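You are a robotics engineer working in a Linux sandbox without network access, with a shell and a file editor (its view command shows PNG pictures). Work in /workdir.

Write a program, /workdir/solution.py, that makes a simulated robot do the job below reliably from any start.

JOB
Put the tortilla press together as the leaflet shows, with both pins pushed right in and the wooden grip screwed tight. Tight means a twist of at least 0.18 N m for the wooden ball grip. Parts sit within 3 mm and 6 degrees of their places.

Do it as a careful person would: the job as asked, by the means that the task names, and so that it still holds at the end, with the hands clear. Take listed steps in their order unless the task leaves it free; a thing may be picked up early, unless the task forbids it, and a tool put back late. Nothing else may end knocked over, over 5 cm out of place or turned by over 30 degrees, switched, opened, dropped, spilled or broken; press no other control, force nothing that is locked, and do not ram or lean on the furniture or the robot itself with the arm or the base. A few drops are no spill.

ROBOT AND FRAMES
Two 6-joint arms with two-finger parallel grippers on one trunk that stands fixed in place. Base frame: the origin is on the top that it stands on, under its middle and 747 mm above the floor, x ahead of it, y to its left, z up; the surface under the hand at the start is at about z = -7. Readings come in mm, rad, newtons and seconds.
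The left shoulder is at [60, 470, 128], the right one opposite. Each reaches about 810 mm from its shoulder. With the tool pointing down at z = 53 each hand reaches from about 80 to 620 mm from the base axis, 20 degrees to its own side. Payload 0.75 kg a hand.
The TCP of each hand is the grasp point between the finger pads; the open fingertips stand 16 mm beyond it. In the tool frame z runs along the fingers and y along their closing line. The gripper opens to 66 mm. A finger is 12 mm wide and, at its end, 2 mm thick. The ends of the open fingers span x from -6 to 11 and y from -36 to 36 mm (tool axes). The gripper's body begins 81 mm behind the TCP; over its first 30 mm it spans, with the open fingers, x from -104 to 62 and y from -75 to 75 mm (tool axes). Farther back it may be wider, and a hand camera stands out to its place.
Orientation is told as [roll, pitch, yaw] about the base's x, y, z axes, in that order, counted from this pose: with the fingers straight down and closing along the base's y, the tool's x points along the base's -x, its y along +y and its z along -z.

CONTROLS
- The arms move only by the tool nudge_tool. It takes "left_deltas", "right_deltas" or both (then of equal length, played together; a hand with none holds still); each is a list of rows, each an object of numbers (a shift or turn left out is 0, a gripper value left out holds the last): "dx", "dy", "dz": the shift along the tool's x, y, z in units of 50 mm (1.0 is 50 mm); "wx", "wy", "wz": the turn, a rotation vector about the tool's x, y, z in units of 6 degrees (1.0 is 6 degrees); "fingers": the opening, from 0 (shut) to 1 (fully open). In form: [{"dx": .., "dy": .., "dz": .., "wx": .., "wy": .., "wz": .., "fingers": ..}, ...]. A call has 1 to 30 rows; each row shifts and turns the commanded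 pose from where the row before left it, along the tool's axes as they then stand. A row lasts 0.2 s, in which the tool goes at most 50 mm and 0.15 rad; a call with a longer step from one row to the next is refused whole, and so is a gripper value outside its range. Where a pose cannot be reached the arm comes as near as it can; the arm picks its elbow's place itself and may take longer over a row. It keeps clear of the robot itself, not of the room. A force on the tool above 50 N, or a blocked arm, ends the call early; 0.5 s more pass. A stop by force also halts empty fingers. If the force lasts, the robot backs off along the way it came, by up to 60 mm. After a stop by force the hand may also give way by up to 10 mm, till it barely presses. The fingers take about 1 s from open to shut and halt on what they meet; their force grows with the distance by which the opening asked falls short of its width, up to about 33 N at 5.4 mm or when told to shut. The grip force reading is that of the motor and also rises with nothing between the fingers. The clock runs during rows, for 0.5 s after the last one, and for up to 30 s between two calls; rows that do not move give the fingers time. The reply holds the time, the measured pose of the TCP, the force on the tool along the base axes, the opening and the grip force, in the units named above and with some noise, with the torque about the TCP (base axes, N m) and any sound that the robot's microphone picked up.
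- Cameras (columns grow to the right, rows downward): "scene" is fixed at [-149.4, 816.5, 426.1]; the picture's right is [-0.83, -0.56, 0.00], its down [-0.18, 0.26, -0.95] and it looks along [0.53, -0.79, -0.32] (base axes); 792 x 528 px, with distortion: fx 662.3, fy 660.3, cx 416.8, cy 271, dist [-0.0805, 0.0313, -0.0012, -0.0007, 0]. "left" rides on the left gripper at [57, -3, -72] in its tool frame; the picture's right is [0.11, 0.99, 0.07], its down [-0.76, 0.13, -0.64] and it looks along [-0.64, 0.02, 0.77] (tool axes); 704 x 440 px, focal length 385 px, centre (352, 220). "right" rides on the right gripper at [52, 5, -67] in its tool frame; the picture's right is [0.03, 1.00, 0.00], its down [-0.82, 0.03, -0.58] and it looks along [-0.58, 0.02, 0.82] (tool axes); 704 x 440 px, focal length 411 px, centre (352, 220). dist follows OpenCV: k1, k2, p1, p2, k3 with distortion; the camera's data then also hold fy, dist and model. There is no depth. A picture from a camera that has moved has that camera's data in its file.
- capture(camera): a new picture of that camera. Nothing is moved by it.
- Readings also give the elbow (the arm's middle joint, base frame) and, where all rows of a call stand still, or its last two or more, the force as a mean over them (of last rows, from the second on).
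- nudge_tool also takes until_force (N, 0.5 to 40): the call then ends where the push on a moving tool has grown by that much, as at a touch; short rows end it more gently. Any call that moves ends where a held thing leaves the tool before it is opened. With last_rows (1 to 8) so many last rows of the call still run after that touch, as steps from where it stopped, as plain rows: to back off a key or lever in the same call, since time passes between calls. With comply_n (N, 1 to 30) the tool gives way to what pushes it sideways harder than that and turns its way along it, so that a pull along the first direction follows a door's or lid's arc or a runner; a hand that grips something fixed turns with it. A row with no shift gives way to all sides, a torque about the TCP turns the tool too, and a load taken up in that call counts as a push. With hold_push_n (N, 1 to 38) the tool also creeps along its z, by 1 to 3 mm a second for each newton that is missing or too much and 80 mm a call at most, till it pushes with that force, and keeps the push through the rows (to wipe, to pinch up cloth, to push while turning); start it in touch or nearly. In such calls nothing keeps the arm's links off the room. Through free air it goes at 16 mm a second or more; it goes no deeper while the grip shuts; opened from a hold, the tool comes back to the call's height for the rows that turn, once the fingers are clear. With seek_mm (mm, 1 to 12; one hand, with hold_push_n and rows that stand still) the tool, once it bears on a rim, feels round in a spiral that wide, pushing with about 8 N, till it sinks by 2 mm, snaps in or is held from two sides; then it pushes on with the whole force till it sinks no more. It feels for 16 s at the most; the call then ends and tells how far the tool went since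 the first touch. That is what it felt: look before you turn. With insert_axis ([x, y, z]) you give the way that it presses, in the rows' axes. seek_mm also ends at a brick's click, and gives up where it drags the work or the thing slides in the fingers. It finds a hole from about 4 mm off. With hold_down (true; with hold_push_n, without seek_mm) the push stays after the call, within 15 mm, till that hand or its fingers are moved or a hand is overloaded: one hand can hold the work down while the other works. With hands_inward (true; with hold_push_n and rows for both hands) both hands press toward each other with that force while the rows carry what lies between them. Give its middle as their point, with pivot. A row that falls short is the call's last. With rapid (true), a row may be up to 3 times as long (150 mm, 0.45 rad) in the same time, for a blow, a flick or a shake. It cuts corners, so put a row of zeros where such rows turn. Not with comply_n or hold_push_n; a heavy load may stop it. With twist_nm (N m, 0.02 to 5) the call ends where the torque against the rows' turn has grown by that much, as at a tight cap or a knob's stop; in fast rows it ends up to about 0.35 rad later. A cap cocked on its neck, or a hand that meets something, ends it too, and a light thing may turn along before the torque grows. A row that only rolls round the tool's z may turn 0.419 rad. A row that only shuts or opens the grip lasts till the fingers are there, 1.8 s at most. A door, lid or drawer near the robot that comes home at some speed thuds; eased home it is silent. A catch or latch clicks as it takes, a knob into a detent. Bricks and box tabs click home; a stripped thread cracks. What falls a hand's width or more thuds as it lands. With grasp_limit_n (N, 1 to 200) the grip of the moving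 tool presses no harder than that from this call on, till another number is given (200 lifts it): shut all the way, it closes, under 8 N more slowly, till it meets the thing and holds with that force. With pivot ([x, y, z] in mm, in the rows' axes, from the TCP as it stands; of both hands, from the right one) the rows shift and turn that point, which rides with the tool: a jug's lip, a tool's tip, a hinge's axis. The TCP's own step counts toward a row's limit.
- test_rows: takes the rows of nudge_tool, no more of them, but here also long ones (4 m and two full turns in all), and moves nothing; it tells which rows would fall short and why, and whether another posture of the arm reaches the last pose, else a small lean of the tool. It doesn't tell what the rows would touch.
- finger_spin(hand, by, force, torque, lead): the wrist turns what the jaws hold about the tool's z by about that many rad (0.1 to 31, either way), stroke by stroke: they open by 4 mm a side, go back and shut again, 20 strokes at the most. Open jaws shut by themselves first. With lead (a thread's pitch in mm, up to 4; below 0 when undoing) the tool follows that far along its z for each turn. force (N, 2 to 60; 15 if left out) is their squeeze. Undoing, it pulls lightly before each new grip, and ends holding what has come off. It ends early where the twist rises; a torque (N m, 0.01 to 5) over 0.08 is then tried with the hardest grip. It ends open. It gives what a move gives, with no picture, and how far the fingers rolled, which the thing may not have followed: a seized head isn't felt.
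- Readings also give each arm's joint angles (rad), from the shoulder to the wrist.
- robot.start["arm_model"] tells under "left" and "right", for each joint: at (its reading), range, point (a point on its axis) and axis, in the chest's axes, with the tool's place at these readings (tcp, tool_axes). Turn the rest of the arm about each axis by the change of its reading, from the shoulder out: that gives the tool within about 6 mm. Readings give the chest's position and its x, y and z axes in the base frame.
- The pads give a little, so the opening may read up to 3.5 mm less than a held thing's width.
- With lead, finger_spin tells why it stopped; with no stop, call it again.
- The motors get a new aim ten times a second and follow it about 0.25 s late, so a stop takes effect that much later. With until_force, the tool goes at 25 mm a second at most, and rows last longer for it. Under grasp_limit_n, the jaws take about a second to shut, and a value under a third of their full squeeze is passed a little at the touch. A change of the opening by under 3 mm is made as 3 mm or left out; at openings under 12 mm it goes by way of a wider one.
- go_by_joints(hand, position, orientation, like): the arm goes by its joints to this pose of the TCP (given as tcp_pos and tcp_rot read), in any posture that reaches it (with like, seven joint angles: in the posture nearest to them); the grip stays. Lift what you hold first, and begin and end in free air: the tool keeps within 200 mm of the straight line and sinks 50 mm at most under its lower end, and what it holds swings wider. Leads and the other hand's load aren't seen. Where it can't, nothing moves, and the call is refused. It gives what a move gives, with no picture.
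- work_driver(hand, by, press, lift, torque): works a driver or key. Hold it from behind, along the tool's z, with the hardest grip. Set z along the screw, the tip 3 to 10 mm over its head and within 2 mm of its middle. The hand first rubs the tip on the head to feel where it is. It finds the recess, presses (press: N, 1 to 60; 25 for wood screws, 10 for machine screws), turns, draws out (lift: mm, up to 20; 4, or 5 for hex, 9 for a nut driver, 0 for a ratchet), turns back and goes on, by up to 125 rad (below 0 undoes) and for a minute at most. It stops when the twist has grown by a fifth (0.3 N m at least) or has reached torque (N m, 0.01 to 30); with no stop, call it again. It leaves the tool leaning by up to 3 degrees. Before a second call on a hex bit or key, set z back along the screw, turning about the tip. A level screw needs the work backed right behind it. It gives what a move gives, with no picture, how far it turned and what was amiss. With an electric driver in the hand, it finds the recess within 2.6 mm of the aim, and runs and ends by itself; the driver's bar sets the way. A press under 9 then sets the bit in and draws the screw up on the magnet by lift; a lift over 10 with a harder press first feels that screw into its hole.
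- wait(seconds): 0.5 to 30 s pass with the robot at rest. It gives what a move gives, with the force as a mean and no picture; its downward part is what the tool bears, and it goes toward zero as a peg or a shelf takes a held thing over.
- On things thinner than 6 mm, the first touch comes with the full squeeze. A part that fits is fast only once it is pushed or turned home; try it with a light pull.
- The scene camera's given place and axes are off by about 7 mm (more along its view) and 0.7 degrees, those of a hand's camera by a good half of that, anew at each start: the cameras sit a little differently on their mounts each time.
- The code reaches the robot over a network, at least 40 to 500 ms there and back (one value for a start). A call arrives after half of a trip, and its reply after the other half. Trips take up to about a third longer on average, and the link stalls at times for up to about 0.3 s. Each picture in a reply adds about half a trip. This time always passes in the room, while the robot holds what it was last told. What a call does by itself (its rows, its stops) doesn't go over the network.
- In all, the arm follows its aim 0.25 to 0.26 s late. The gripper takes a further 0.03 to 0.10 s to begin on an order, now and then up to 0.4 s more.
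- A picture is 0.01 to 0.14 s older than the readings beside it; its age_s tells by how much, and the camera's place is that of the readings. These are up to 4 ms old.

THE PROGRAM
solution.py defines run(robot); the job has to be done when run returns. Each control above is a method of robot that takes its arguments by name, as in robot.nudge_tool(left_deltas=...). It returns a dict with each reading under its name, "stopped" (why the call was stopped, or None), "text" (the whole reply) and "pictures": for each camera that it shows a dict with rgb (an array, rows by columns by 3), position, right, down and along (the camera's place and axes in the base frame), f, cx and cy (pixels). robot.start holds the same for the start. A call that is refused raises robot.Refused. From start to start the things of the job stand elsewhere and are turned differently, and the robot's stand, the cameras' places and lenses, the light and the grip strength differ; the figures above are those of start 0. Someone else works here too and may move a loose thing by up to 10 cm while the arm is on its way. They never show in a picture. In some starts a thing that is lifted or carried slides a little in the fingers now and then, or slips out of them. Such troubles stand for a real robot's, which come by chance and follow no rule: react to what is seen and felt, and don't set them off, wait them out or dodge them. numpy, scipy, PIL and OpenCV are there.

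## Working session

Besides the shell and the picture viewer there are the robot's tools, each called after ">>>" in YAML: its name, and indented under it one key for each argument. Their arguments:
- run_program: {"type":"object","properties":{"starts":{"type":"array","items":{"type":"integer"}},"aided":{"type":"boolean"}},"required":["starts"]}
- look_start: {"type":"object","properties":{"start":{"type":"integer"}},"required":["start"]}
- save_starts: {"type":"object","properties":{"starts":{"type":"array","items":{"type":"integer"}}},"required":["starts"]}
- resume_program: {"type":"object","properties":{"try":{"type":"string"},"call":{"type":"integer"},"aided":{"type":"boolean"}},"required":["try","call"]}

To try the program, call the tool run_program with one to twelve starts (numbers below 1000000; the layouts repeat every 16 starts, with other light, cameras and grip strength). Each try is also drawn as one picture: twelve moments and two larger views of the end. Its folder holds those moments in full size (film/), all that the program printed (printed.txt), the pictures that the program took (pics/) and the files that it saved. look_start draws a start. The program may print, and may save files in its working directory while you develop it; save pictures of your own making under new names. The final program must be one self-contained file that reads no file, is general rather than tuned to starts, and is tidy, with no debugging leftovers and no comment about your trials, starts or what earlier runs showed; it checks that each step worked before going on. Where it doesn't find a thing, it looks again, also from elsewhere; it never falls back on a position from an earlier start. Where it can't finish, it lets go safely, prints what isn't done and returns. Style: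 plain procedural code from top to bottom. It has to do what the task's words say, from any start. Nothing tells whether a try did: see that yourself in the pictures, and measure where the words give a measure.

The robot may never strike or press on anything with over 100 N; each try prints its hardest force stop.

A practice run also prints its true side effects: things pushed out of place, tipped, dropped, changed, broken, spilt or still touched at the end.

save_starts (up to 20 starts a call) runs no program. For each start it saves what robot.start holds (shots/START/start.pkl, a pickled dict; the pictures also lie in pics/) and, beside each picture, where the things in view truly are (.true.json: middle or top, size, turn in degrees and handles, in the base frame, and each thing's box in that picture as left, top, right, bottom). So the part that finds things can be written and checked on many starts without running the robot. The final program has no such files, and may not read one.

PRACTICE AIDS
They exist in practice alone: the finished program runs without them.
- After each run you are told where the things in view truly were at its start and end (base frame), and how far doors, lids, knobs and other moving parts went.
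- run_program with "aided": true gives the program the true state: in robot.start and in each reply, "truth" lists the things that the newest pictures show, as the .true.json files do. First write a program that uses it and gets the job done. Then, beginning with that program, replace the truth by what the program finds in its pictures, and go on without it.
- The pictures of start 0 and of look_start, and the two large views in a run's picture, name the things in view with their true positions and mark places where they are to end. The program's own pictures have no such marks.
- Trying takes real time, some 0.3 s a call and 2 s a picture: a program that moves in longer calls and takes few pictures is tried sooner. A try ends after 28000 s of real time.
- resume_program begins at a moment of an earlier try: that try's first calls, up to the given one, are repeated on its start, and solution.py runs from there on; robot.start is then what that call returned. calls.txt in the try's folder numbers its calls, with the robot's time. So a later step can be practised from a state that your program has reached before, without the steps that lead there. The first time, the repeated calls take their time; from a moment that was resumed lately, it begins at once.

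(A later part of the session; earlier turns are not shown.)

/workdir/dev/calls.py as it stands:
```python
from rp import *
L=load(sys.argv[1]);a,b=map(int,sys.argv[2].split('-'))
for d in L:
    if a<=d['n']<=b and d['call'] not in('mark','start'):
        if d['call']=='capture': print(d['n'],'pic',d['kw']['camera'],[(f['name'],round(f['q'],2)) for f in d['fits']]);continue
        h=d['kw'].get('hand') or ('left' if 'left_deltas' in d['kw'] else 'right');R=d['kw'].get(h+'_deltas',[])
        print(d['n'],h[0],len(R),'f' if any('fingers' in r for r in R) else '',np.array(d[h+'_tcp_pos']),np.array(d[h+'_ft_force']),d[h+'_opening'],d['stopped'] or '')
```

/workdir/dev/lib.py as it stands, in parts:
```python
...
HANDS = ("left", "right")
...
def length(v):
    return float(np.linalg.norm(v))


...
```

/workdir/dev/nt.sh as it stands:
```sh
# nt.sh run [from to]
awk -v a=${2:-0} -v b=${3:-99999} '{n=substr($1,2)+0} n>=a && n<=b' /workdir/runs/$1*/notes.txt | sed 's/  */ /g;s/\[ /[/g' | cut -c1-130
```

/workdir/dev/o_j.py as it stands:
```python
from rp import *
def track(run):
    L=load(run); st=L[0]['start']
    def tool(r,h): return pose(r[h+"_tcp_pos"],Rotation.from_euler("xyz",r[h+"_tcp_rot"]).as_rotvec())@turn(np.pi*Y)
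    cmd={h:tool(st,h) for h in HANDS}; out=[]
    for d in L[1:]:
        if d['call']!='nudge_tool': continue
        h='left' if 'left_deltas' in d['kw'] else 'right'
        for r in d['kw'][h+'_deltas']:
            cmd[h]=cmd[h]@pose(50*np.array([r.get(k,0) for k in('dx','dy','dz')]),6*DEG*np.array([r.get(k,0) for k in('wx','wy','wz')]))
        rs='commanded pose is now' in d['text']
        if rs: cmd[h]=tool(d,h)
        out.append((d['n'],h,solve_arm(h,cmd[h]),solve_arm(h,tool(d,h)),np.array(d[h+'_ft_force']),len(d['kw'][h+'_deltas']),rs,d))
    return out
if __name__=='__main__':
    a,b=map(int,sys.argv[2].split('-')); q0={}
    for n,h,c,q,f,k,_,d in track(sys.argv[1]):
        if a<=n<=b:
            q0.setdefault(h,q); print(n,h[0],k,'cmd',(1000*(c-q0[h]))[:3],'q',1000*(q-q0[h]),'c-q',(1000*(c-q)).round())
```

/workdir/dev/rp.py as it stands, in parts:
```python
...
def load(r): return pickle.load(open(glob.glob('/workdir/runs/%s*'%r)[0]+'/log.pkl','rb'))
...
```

>>> run_program:
  starts: [35,36,38,40,41,42]
  aided: true

```text
start 35: the program ran to its end; ended at 1055 s after 683 calls; force stops 0; side effects: none; picture: runs/033_start35/film.png
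truly, at the start (base frame, mm): tortilla press base middle [298.0, 19.0, 40.0], turned -122.0 degrees; press top plate middle [347.0, 230.0, 20.0], turned -166.0 degrees; hinge pin middle [232.0, -181.0, 16.0], turned 133.0 degrees; press lever middle [280.0, -108.0, 25.0], turned -123.0 degrees; hinge pin middle [337.0, -256.0, 17.0], turned -49.0 degrees; wooden ball grip middle [472.0, 235.0, 26.0], turned 23.0 degrees; green drying board middle [305.0, 46.0, 10.0], turned -103.0 degrees; tortilla press leaflet middle [579.0, -2.0, 130.0], turned -106.0 degrees
truly, at the end (base frame, mm): tortilla press base middle [276.0, 62.0, 40.0], turned -113.0 degrees; press top plate middle [290.0, 57.0, 41.0], turned -113.0 degrees; hinge pin middle [176.0, 92.0, 64.0], turned -113.0 degrees; press lever middle [282.0, 61.0, 68.0], turned -112.0 degrees; hinge pin middle [367.0, 12.0, 38.0], turned -113.0 degrees; wooden ball grip middle [379.0, 21.0, 89.0], turned -122.0 degrees; green drying board middle [304.0, 49.0, 10.0], turned -103.0 degrees
Setback: the first pin doesn't go through its hinge.
Setback: the lever doesn't lie in its place.
The tortilla press is put together.

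start 36: the program ran to its end; ended at 1220 s after 755 calls; force stops 0; side effects: none; picture: runs/033_start36/film.png
truly, at the start (base frame, mm): tortilla press base middle [313.0, 49.0, 42.0], turned -98.0 degrees; press top plate middle [385.0, 271.0, 22.0], turned -33.0 degrees; hinge pin middle [311.0, -321.0, 18.0], turned 162.0 degrees; press lever middle [328.0, -120.0, 28.0], turned 93.0 degrees; hinge pin middle [339.0, -253.0, 18.0], turned -116.0 degrees; wooden ball grip middle [425.0, 436.0, 27.0], turned -163.0 degrees; green drying board middle [320.0, 64.0, 11.0], turned -90.0 degrees; tortilla press leaflet middle [592.0, 85.0, 131.0], turned -89.0 degrees
truly, at the end (base frame, mm): tortilla press base middle [276.0, 57.0, 42.0], turned -109.0 degrees; press top plate middle [290.0, 52.0, 43.0], turned -108.0 degrees; hinge pin middle [173.0, 80.0, 66.0], turned -108.0 degrees; press lever middle [281.0, 56.0, 70.0], turned -109.0 degrees; hinge pin middle [371.0, 13.0, 39.0], turned -109.0 degrees; wooden ball grip middle [382.0, 22.0, 91.0], turned -130.0 degrees; green drying board middle [320.0, 68.0, 11.0], turned -90.0 degrees; tortilla press leaflet middle [592.0, 85.0, 131.0], turned -89.0 degrees
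Setback: the plate has slipped from the fingers.
Setback: the plate has slipped from the fingers.
Setback: the second pin doesn't go through its hinge.
The tortilla press is put together.

start 38: the program ran to its end; ended at 783 s after 474 calls; force stops 0; side effects: none; picture: runs/033_start38/film.png
truly, at the start (base frame, mm): tortilla press base middle [321.0, 101.0, 37.0], turned -77.0 degrees; press top plate middle [384.0, 275.0, 18.0], turned -81.0 degrees; hinge pin middle [311.0, -198.0, 25.0], turned 22.0 degrees; press lever middle [369.0, -94.0, 25.0], turned -100.0 degrees; hinge pin middle [432.0, -197.0, 14.0], turned -114.0 degrees; wooden ball grip middle [319.0, 429.0, 23.0], turned -123.0 degrees; green drying board middle [333.0, 81.0, 8.0], turned -89.0 degrees; tortilla press leaflet middle [600.0, 113.0, 128.0], turned -90.0 degrees
truly, at the end (base frame, mm): tortilla press base middle [277.0, 30.0, 37.0], turned -119.0 degrees; press top plate middle [290.0, 24.0, 38.0], turned -120.0 degrees; press lever middle [282.0, 27.0, 64.0], turned -119.0 degrees; wooden ball grip middle [371.0, -22.0, 84.0], turned 15.0 degrees; green drying board middle [333.0, 81.0, 8.0], turned -89.0 degrees; tortilla press leaflet middle [600.0, 113.0, 128.0], turned -90.0 degrees
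Setback: the grip doesn't screw tight.
The tortilla press is put together.

start 40: the program ran to its end; ended at 1004 s after 607 calls; force stops 0; side effects: none; picture: runs/033_start40/film.png
truly, at the start (base frame, mm): tortilla press base middle [327.0, 37.0, 34.0], turned -104.0 degrees; press top plate middle [355.0, 254.0, 15.0], turned 113.0 degrees; hinge pin middle [262.0, -190.0, 12.0], turned 39.0 degrees; press lever middle [339.0, -144.0, 22.0], turned -96.0 degrees; hinge pin middle [386.0, -318.0, 12.0], turned -153.0 degrees; wooden ball grip middle [410.0, 366.0, 21.0], turned -96.0 degrees; green drying board middle [333.0, 22.0, 6.0], turned -93.0 degrees; tortilla press leaflet middle [602.0, 109.0, 126.0], turned -91.0 degrees
truly, at the end (base frame, mm): tortilla press base middle [284.0, 51.0, 34.0], turned -95.0 degrees; press top plate middle [297.0, 49.0, 35.0], turned -95.0 degrees; hinge pin middle [188.0, 49.0, 56.0], turned -94.0 degrees; press lever middle [289.0, 51.0, 59.0], turned -95.0 degrees; hinge pin middle [378.0, 31.0, 31.0], turned -95.0 degrees; wooden ball grip middle [386.0, 43.0, 79.0], turned 62.0 degrees; green drying board middle [317.0, 37.0, 6.0], turned -94.0 degrees; tortilla press leaflet middle [602.0, 109.0, 126.0], turned -91.0 degrees
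Setback: the second pin is no longer where it was.
The tortilla press is put together.

start 41: the program ran to its end; ended at 913 s after 506 calls; force stops 0; side effects: none; picture: runs/033_start41/film.png
truly, at the start (base frame, mm): tortilla press base middle [274.0, -59.0, 40.0], turned -93.0 degrees; press top plate middle [243.0, 132.0, 21.0], turned -118.0 degrees; hinge pin middle [341.0, -281.0, 18.0], turned -8.0 degrees; press lever middle [319.0, -216.0, 28.0], turned 103.0 degrees; hinge pin middle [391.0, -363.0, 18.0], turned 20.0 degrees; wooden ball grip middle [147.0, 276.0, 27.0], turned 23.0 degrees
truly, at the end (base frame, mm): tortilla press base middle [215.0, -4.0, 40.0], turned -97.0 degrees; press top plate middle [228.0, -6.0, 41.0], turned -97.0 degrees; hinge pin middle [118.0, -3.0, 63.0], turned -97.0 degrees; press lever middle [221.0, -5.0, 66.0], turned -98.0 degrees; hinge pin middle [310.0, -27.0, 38.0], turned -98.0 degrees; wooden ball grip middle [318.0, -18.0, 86.0], turned -112.0 degrees; green drying board middle [275.0, -55.0, 12.0], turned -77.0 degrees
Setback: the first pin is no longer where it was.
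The tortilla press is put together.

start 42: the program ran to its end; ended at 1054 s after 607 calls; force stops 0; side effects: none; picture: runs/033_start42/film.png
truly, at the start (base frame, mm): tortilla press base middle [338.0, 78.0, 42.0], turned -89.0 degrees; press top plate middle [343.0, 280.0, 23.0], turned -152.0 degrees; hinge pin middle [363.0, -268.0, 19.0], turned 91.0 degrees; press lever middle [358.0, -130.0, 27.0], turned -99.0 degrees; hinge pin middle [397.0, -254.0, 19.0], turned 84.0 degrees; wooden ball grip middle [443.0, 403.0, 28.0], turned -9.0 degrees; green drying board middle [345.0, 62.0, 12.0], turned -93.0 degrees; tortilla press leaflet middle [612.0, 60.0, 132.0], turned -92.0 degrees
truly, at the end (base frame, mm): tortilla press base middle [352.0, 42.0, 42.0], turned -88.0 degrees; press top plate middle [366.0, 43.0, 43.0], turned -88.0 degrees; hinge pin middle [250.0, 28.0, 66.0], turned -88.0 degrees; press lever middle [357.0, 41.0, 69.0], turned -88.0 degrees; wooden ball grip middle [460.0, 45.0, 90.0], turned 4.0 degrees; green drying board middle [384.0, 56.0, 12.0], turned -94.0 degrees
Setback: the grip doesn't screw tight.
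The tortilla press is put together.
```

```bash
cd /workdir/dev; cp p[0-9]_*.py ../old/; cat > o_board.py <<'E'
from rp import *
import os
for run in sorted(glob.glob('/workdir/runs/%s*'%sys.argv[1])):
    run=os.path.basename(run); L=load(run); last={}; out=[]; big=[]
    for d in L[1:]:
        for t in d.get('truth') or []:
            if t['name'] in ('green drying board','tortilla press leaflet'):
                c=np.array(t['centre'])
                if t['name'] in last and length(c-last[t['name']][0])>2.5: out.append('%s %d-%d %s'%(t['name'][-5:],last[t['name']][1],d['n'],(c-last[t['name']][0])[:2]))
                if t['name'] not in last or length(c-last[t['name']][0])>2.5: last[t['name']]=[c,d['n']]
                if d['call']=='capture': last[t['name']][1]=d['n']
        if d['call']=='nudge_tool':
            for h in HANDS:
                if h+'_deltas' in d['kw'] and length(d[h+'_ft_force'])>33: big.append('%d%s%d'%(d['n'],h[0],length(d[h+'_ft_force'])))
    print(run,out,' '.join(big))
E
python3 o_board.py 033; sh nt.sh 033_start38 300 445 | grep -v "base 0.00\|lies\|located base" | cut -c1-90;  sh nt.sh 033_start42 330 580 | grep -v "base 0.00\|lies\|located base\|push \[" | cut -c1-90
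```

```text
033_start35 ['board 264-280 [-2.  2.]'] 
033_start36 ['board 443-445 [0. 3.]'] 404r36 406r40 455r34 459r33 463r36
033_start38 [] 
033_start40 ['board 76-85 [-2.  2.]', 'board 85-87 [-3.  2.]', 'board 87-88 [-8.  0.]', 'board 152-153 [2. 8.]', 'board 186-197 [ 0. -4.]', 'board 197-201 [ 0. -3.]', 'board 288-301 [-6.  6.]', 'board 405-406 [1. 3.]'] 
033_start41 ['board 122-135 [-2.  2.]', 'board 341-348 [1. 3.]'] 
033_start42 ['board 70-83 [-2. -3.]', 'board 83-84 [-11.  -8.]', 'board 84-85 [-2. -2.]', 'board 325-341 [5. 9.]', 'board 341-342 [2. 2.]', 'board 447-466 [48. -4.]', 'aflet 447-466 [15. -1.]'] 
[309] on stud [-0.6 -0.5 3.1] [0.4 -0.9] [0.8 -0.2 32.2]
[309] == on stud t=493
[314] stroke True [-0.3 -0.5 3.2] [279.1 33.7 -119.1]
[330] stroke True [-0.1 -0.1 2.3] [279.5 34.1 -119. ]
[338] stroke True [-0.2 0.1 1.4] [279.6 34.2 -119. ]
[345] stroke True [-0.3 0.2 0.4] [279.4 34.2 -119. ]
[353] ! stopped in row 24 (left hand): the torque grew by the amount asked; the commanded 
[358] twist 17 0.16 0.06
[363] twist 24 0.35 0.06
[366] not seen 366 lever 0.09
[366] not seen 366 grip 0.06
[367] not seen 367 base 0.13
[367] not seen 367 lever 0.11
[367] not seen 367 grip 0.07
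[367] == setback t=610
[380] == base known t=637
[388] located grip True [-1.5 -0.7 -0.9] [-0. 0. 1.] [0.47, 0.5]
[397] closed on grip -1.40 [-0.3 -0.5 0.8]
[398] == grip held t=666
[398] == on stud t=666
[400] ! stopped in row 2 (right hand): the torque grew by the amount asked; the commanded 
[403] not seen 403 lever 0.00
[403] not seen 403 grip 0.00
[404] stroke False [-0.5 0.2 0.8] [277.6 34. -119.1]
[411] ! stopped in row 3 (right hand): the torque grew by the amount asked; the commanded 
[416] twist 17 0.29 0.06
[419] not seen 419 lever 0.00
[419] not seen 419 grip 0.00
[420] stroke False [-0.6 0.4 1.2] [277.7 34.1 -119.1]
[421] == grip t=692
[426] in line plate -2.24
[437] closed on plate 1.50 [-0.8 -0.8 -1.3]
[445] in line plate -0.43
[445] in line lever -2.33
[336] closed on lever 1.20 [-1.5 -1.7 -4.6]
[358] not seen 358 base 0.17
[362] not seen 362 base 0.17
[362] slid [306. 49.3 -87.4]
[367] located grip True [6.9 5.4 1. ] [0. 0. 1.] [0.48, 0.43]
[377] closed on grip -1.50 [0.6 0.1 0.4]
[379] == grip held t=658
[397] on stud [-0.7 0.1 4. ] [-0.3 0.6] [-0.2 0.4 32.3]
[397] == on stud t=681
[402] not seen 402 base 0.16
[402] stroke True [-0.6 0.1 3.6] [310.6 48.9 -86.8]
[416] stroke True [-0.8 0.1 2.9] [310.5 49.4 -86.7]
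[425] stroke True [-0.8 0.2 2.2] [310.8 49.6 -86.8]
[436] stroke True [-0.8 0.2 1.4] [311.1 49.6 -86.7]
[446] not seen 446 grip 0.15
[447] stroke True [-0.6 -0.2 -0.1] [310.3 49.5 -87.2]
[454] ! stopped in row 21 (left hand): the held thing left the tool; the commanded pose is
[459] twist 17 0.02 0.04
[464] twist 24 0.01 0.04
[467] not seen 467 base 0.03
[467] not seen 467 grip 0.07
[468] not seen 468 grip 0.08
[468] == setback t=806
[480] not seen 478 base 0.03
[480] not seen 480 base 0.06
[484] == base known t=844
[494] located grip True [-0.5 -1.4 -1.6] [-0. -0. 1.] [0.45, 0.47]
[505] closed on grip -1.50 [-0. -0.2 -0.8]
[506] == grip held t=885
[506] == on stud t=885
[508] ! stopped in row 2 (left hand): the torque grew by the amount asked; the commanded p
[511] not seen 511 lever 0.00
[511] not seen 511 grip 0.00
[512] stroke False [-0.2 -0.1 -3. ] [357. 45.5 -87.7]
[525] ! stopped in row 6 (left hand): the torque grew by the amount asked; the commanded p
[530] twist 17 0.18 0.06
[535] twist 24 0.20 0.06
[540] twist 200 0.32 0.06
[543] not seen 543 lever 0.00
[543] not seen 543 grip 0.00
[544] stroke False [-0.9 0.4 -5.4] [356.8 45.4 -88.2]
[545] == grip t=930
[550] in line plate -2.04
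[564] closed on plate 1.60 [0.7 0.3 -0.3]
[575] not seen 575 base 0.17
[579] in line plate 1.67
[579] in line lever 2.21
```

```bash
cd /workdir/dev; python3 calls.py 033_start42 436-468 | cut -c1-100; python3 - <<'E'
from o_j import *
for n,h,c,q,f,k,_,d in track('033_start42'):
    if 443<=n<=456: print(n,np.array2string(c,precision=3),np.array2string(q,precision=3),d['t'])
E
python3 rp.py 0.66 033_start42:446,447,467,468
```

```text
436 pic right [('base', 0.2), ('lever', 0.36), ('grip', 0.22)]
437 l 2  [413.6  69.2 105.8] [ 1.2 -0.4  0.6] 52.2 
438 l 2  [414.6  70.6 106.6] [-1.7  1.6  0.3] 52.2 
439 l 2  [417.1  69.8 107.6] [-2.   0.4  0. ] 52.2 
440 l 2  [416.9  70.4 104.9] [ 2.1 -1.9  2. ] 52.2 
441 l 1  [416.   70.7 102.9] [0.3 0.3 1.2] 52.2 
442 l 2 f [413.8  70.3 100.5] [-2.5  2.1  0.1] 32.2 
443 l 25  [412.7  69.9  99.4] [-0.8  0.4 -0.1] 32.2 
444 l 2 f [413.5  69.6  98.9] [ 3.4 -4.2  1.1] 52.1 
445 l 13  [412.4  70.3  97.2] [-6.1  5.8 -1.5] 52.1 
446 pic right [('base', 0.21), ('lever', 0.39), ('grip', 0.15)]
447 pic left [('base', 0.0), ('lever', 0.42), ('grip', 0.42)]
448 l 2  [415.9  72.2  99. ] [-1.1 -0.8 -3.1] 52.1 
449 l 2  [416.2  72.1 105.1] [ 6.9 -6.5  0.8] 52.1 
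450 l 2  [415.   71.9 102.2] [-0.6  0.5  0.2] 52.1 
451 l 1  [414.5  71.6 102.2] [ 3.  -2.4  1.8] 52.1 
452 l 1  [413.9  71.1 102.2] [ 2.6 -1.6  0.5] 52.1 
453 l 2 f [413.3  72.1 102.4] [ 0.2 -0.1  0.2] 32.2 
454 l 25  [424.7  78.8 102.9] [ 4.  -4.2  2.1] 0.2 stopped in row 21 (left hand): the held thing lef
455 l 2 f [424.8  78.9 102.8] [ 4.8 -4.9  1.8] 0.2 
456 l 1  [424.8  78.9 102.8] [ 2.7 -1.5  0.1] 0.5 
457 l 1  [424.9  79.  102.8] [ 1.9 -0.6  0.2] 0.5 
458 l 1  [425.1  79.1 102.8] [ 2.  -1.5  0.3] 0.5 
459 l 1  [425.2  79.2 102.8] [ 2.4 -1.4 -0.7] 0.5 
460 l 2 f [425.2  79.2 102.8] [ 2.1 -1.2  0.4] 0.5 
461 l 1  [425.2  79.3 102.8] [ 3.8 -3.1  1.4] 0.5 
462 l 1  [425.7  79.5 102.8] [ 4.7 -4.   0.9] 0.5 
463 l 1  [425.9  79.5 102.7] [ 4.1 -2.6  0.7] 0.5 
464 l 1  [426.   79.6 102.7] [ 4.8 -4.5  1.6] 0.5 
465 l 2 f [425.3  79.1 101.9] [ 3.2 -3.6  0.7] 51.8 
466 l 11  [421.   75.8 103.2] [ 2.  -2.2  0.9] 51.8 
467 pic right [('base', 0.03), ('lever', 0.3), ('grip', 0.07)]
468 pic left [('base', 0.0), ('lever', 0.4), ('grip', 0.08)]
443 [-0.834  0.766  0.819 -0.022  1.643  2.298] [-0.839  0.766  0.821 -0.026  1.643  2.285] 770.2
444 [-0.834  0.766  0.819 -0.022  1.643  2.298] [-0.839  0.766  0.822 -0.023  1.638  2.299] 771.6
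445 [-0.834  0.766  0.819 -0.022  1.643 -2.701] [-0.838  0.769  0.821 -0.027  1.644 -2.686] 774.9
448 [-0.826  0.745  0.812 -0.021  1.642 -2.701] [-0.831  0.768  0.817 -0.026  1.644 -2.695] 777.5
449 [-0.832  0.738  0.818 -0.021  1.642 -2.702] [-0.831  0.752  0.826 -0.025  1.636 -2.695] 778.6
450 [-0.836  0.756  0.823 -0.021  1.642 -2.702] [-0.833  0.752  0.835 -0.026  1.63  -2.699] 779.7
451 [-0.839  0.756  0.823 -0.021  1.642 -2.702] [-0.834  0.752  0.836 -0.026  1.629 -2.698] 780.7
452 [-0.841  0.756  0.823 -0.021  1.642 -2.702] [-0.835  0.752  0.836 -0.026  1.629 -2.698] 781.7
453 [-0.841  0.756  0.823 -0.021  1.642 -2.702] [-0.837  0.752  0.835 -0.021  1.636 -2.699] 784.2
454 [-0.817  0.753  0.83  -0.009  1.627  1.282] [-0.817  0.753  0.83  -0.009  1.627  1.282] 791.8
455 [-0.817  0.753  0.83  -0.009  1.627  1.282] [-0.817  0.753  0.83  -0.009  1.627  1.283] 792.9
456 [-0.817  0.753  0.83  -0.009  1.627  1.317] [-0.817  0.752  0.833 -0.009  1.625  1.312] 793.9
```

View /tmp/m.png

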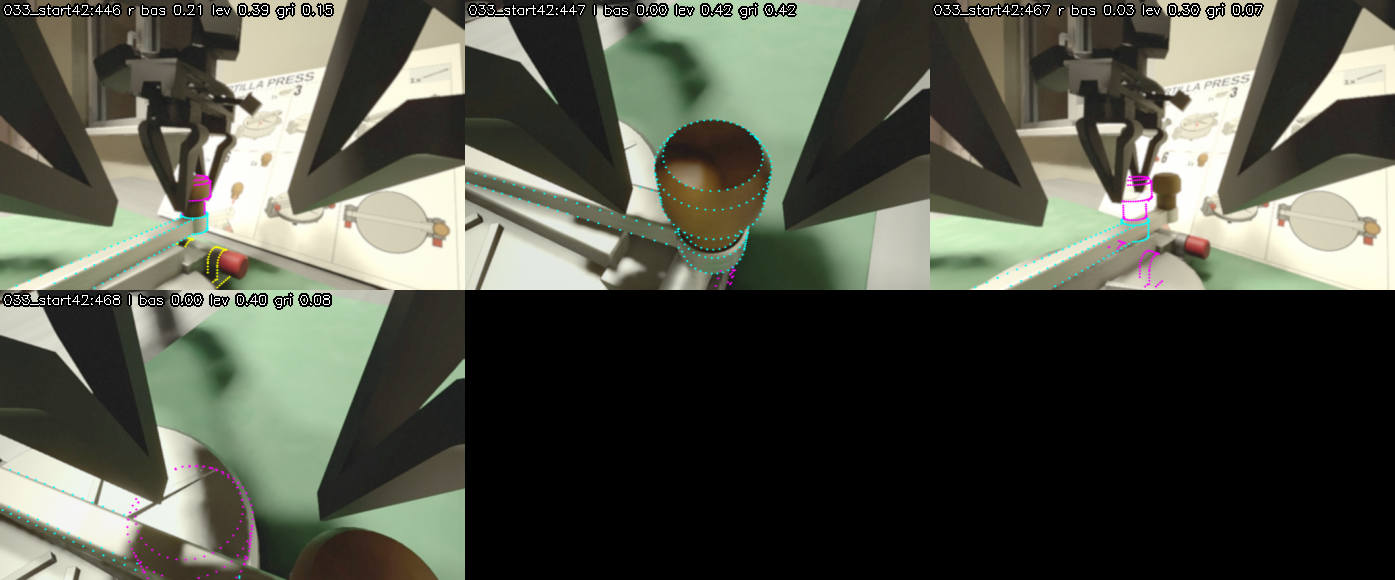

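```bash
cd /workdir/dev; python3 calls.py 033_start42 78-93 | cut -c1-70; python3 calls.py 033_start42 326-347 | cut -c1-70; python3 calls.py 033_start40 82-94 | cut -c1-70; python3 calls.py 033_start40 294-306 | cut -c1-70; sh nt.sh 033_start42 | grep slid;  sh nt.sh 033_start40 | grep slid
```

```text
78 l 1  [440.7  84.8  52.1] [-3.3  5.2  0.6] 65.0 
79 l 2 f [440.6  84.2  52.3] [-0.9  2.3  0.8] 52.4 
80 l 3  [441.4  78.7  51.8] [ 5.1 -2.8 -3.7] 52.4 
81 l 4  [441.1  67.9  51.5] [-3.5 11.5  3.2] 52.3 
82 l 4  [438.   56.1  51.2] [-0.4 11.8  3.9] 52.4 
83 l 4  [427.6  43.2  49.6] [1.8 9.2 4.4] 52.4 
84 l 4  [408.5  24.1  48.5] [0.9 8.9 4.9] 52.4 
85 l 2  [404.1  18.3  47.9] [0.1 8.  6.2] 52.4 
86 l 2  [400.5  11.2  47.2] [0.4 8.2 3.6] 52.4 
87 l 3  [393.9   1.7  46.7] [0.1 9.6 1.8] 52.4 
88 l 1  [391.1  -0.3  46.6] [ 9.5 -3.1 -1.3] 52.3 
89 l 6  [391.   -0.5  46.5] [ 0.5 -1.3  0.6] 52.3 
90 l 2 f [392.1  -0.3  46.9] [ 0.9 -2.4 -0.1] 66.0 
91 l 5  [391.4  -0.   89.1] [-0.7 -0.7 -2.2] 66.0 
92 l 14  [309.7 145.  153.3] [ 2.6 -2.5  0.2] 66.0 
93 pic left [('base', 0.35)]
326 l 2 f [368.6  18.4 122. ] [-2.8  3.9 -0.3] 28.0 
327 l 5  [367.7  19.7  93.3] [ 5.9 -9.2  0.8] 28.0 
328 l 3  [368.   19.1  95. ] [-4.   5.2 -0.7] 28.0 
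329 l 3  [367.4  19.6  90.7] [-1.1  3.8 -0.5] 28.0 
330 l 2  [367.4  19.2  88.9] [-1.1  0.5  1.4] 28.0 
331 l 3  [367.2  19.5  84.2] [-2.5  4.8  0. ] 28.0 
332 l 3  [367.2  19.8  79.8] [-0.9  1.8  0.8] 28.0 
333 l 1  [367.5  19.3  79.6] [-0.2  1.6  0.6] 28.0 
334 l 1  [366.5  20.7  74.4] [ 1.2 -1.2  0.3] 28.0 
335 l 2  [365.5  22.   73.6] [ 1.9 -3.5 -0.7] 28.0 
336 l 2 f [364.4  20.2  73.6] [ 3.4 -5.6 -0.2] 15.0 
337 l 4  [364.1  27.7  73.4] [  6.6 -12.5   1.4] 15.0 
338 l 3  [364.9  39.   73.7] [  3.8 -10.    0.1] 15.0 
339 l 1  [364.8  40.3  73.5] [  1.7 -10.2   1.7] 14.9 
340 l 1  [365.2  42.8  73.6] [  2.2 -12.   -0.6] 14.9 
341 l 2  [372.1  56.3  73.5] [ 3.7 -9.5 -0.5] 14.9 
342 l 1  [373.3  59.7  73.6] [ 5.5 -9.8  0.1] 15.0 
343 l 1  [372.7  62.3  73.4] [ 7.1 -8.4 -0.2] 14.9 
344 l 1  [371.3  66.6  73.6] [ 8.7 -8.4 -0.1] 14.9 
345 l 1  [370.2  68.2  73.7] [-1.   4.7 -0.8] 14.9 
346 l 2  [370.4  67.3  74.2] [-2.6  3.5 -0.1] 14.9 
347 l 2 f [371.2  66.6  74.2] [-1.9  1.4 -0.4] 33.8 
82 l 2 f [243.5  61.5  67.1] [-0.8  3.1  0.5] 49.3 
83 l 2  [241.8  63.8  67.2] [ 5.5 -9.  -2.5] 49.1 
84 l 2  [238.6  69.2  67.2] [ 6.  -9.5 -3.8] 49.1 
85 l 2  [234.8  75.   67.3] [ 6.7 -8.  -5.4] 49.1 
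86 l 1  [232.   78.2  67.5] [ 6.6 -7.7 -4.4] 49.1 
87 l 1  [228.1  82.3  67.7] [ 6.6 -6.7 -4.1] 49.1 
88 l 1  [220.3  86.4  67.5] [ 6.6 -7.1 -5.8] 49.1 
89 l 1  [219.1  89.3  67.7] [ 4.  -6.3 -3.7] 49.1 
90 l 1  [217.7  95.1  67.7] [ 3.8 -9.8 -4.4] 49.1 
91 l 1  [217.2  96.1  67.7] [ 4.3 -9.9 -4.2] 49.1 
92 l 1  [217.2  96.1  67.8] [-0.4 -2.2 -2.4] 49.1 
93 l 2 f [217.6  96.2  67.8] [-0.6 -0.6  0. ] 66.0 
94 l 5  [217.4  96.9 113.3] [-0.3 -0.3 -2.7] 66.0 
294 r 2  [ 273.6 -174.3   30.4] [ 0.  -5.3  3.7] 23.1 
295 r 2  [ 274.  -174.2   29.5] [ 2.2 -3.9  4.6] 23.1 
296 r 2  [ 273.6 -174.5   29.3] [4.2 0.  1.6] 23.1 
297 r 3  [ 273.2 -175.8   27. ] [ 2.1 -5.4  2.8] 23.1 
298 r 2  [ 273.2 -175.8   27. ] [ 1.6 -7.3  7.4] 23.1 
299 r 2  [ 273.3 -175.7   27. ] [  1.3 -10.4  11.3] 23.1 
300 r 2  [ 273.3 -175.7   27.1] [  2.8 -11.7  12.9] 23.1 
301 r 2  [ 265.5 -168.1   27.1] [ 0.2 -8.5 12.1] 22.9 
302 r 4  [ 265.5 -168.1   26.9] [ 0.1 -1.3  5.6] 23.1 
303 r 4  [ 267.1 -169.4   26.5] [-0.2  0.3  0.7] 22.7 
304 r 3  [ 269.8 -173.1   25.6] [1.9 3.2 0.4] 22.7 
305 r 1  [ 269.7 -173.1   25.6] [0.1 1.7 0.2] 22.7 
306 r 3  [ 269.4 -174.3   61.5] [-0.9 -0.5 -2.4] 22.7 
[67] slide [342.3 80.5 -89.4] 191 ('left', 101, 8, array([302.3, 40.5]), -114) 30
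[100] slid [301.8 39.9 -115.1]
[167] slide [305.5 41.2 -113.6] 25 ('left', -100, 7, array([305.1, 23.7]), -96) 16
[199] slid [302.6 23.6 -95.5]
[199] slide [302.6 23.6 -95.5] 10 None 10
[323] slide [302.7 26.3 -97.2] 40 ('left', 71, 8, array([302.7, 46.3]), -87) 0
[362] slid [306. 49.3 -87.4]
[73] slide [329. 36.9 -103.1] 60 ('left', -93, 8, array([299. , 56.9]), -113) 17
[103] slid [298.8 54.7 -113.9]
[183] slide [303.5 66.3 -111.5] 43 ('left', -93, 7, array([294.2, 40.2]), -94) 4
[213] slid [293.7 38.7 -93.6]
```

```bash
cd /workdir; ls; ls dev; wc -l dev/p*.py; ls runs | tail -20
```

```text
dev
old
pics
runs
shots
solution.py
start0
build.py
calls.py
crop.py
ed.py
fing.py
fit0.pkl
fit0.py
fit1.py
fit2.py
geo.py
jt.py
lay.py
lib.py
models.py
mont.py
nt.sh
o_aim.py
o_at.py
o_bias.py
o_board.py
o_creep.py
o_false.py
o_find.py
o_flip.py
o_fric.py
o_hold.py
o_j.py
o_miss.py
o_mouth.py
o_pin.py
o_slide.py
o_srch.py
o_tip.py
o_top.py
ov.py
p1_core.py
p2_find.py
p3_move.py
p4_look.py
p5_take.py
p6_slide.py
p7_pins.py
p8_grip.py
p9_run.py
probe_lib.py
rp.py
t1.py
t2.py
t3.py
t4.py
t_grip.py
t_id.py
t_pin.py
t_settle.py
t_survey.py
th.pkl
wrap.py
  565 dev/p1_core.py
  154 dev/p2_find.py
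  229 dev/p3_move.py
   76 dev/p4_look.py
  289 dev/p5_take.py
  155 dev/p6_slide.py
  118 dev/p7_pins.py
   95 dev/p8_grip.py
   88 dev/p9_run.py
   98 dev/probe_lib.py
 1867 total
030_start32
030_start39
030_start43
030_start44
031_start32
031_start39
031_start43
031_start44
032_start33
032_start34
032_start35
032_start36
032_start37
032_start44
033_start35
033_start36
033_start38
033_start40
033_start41
033_start42
```

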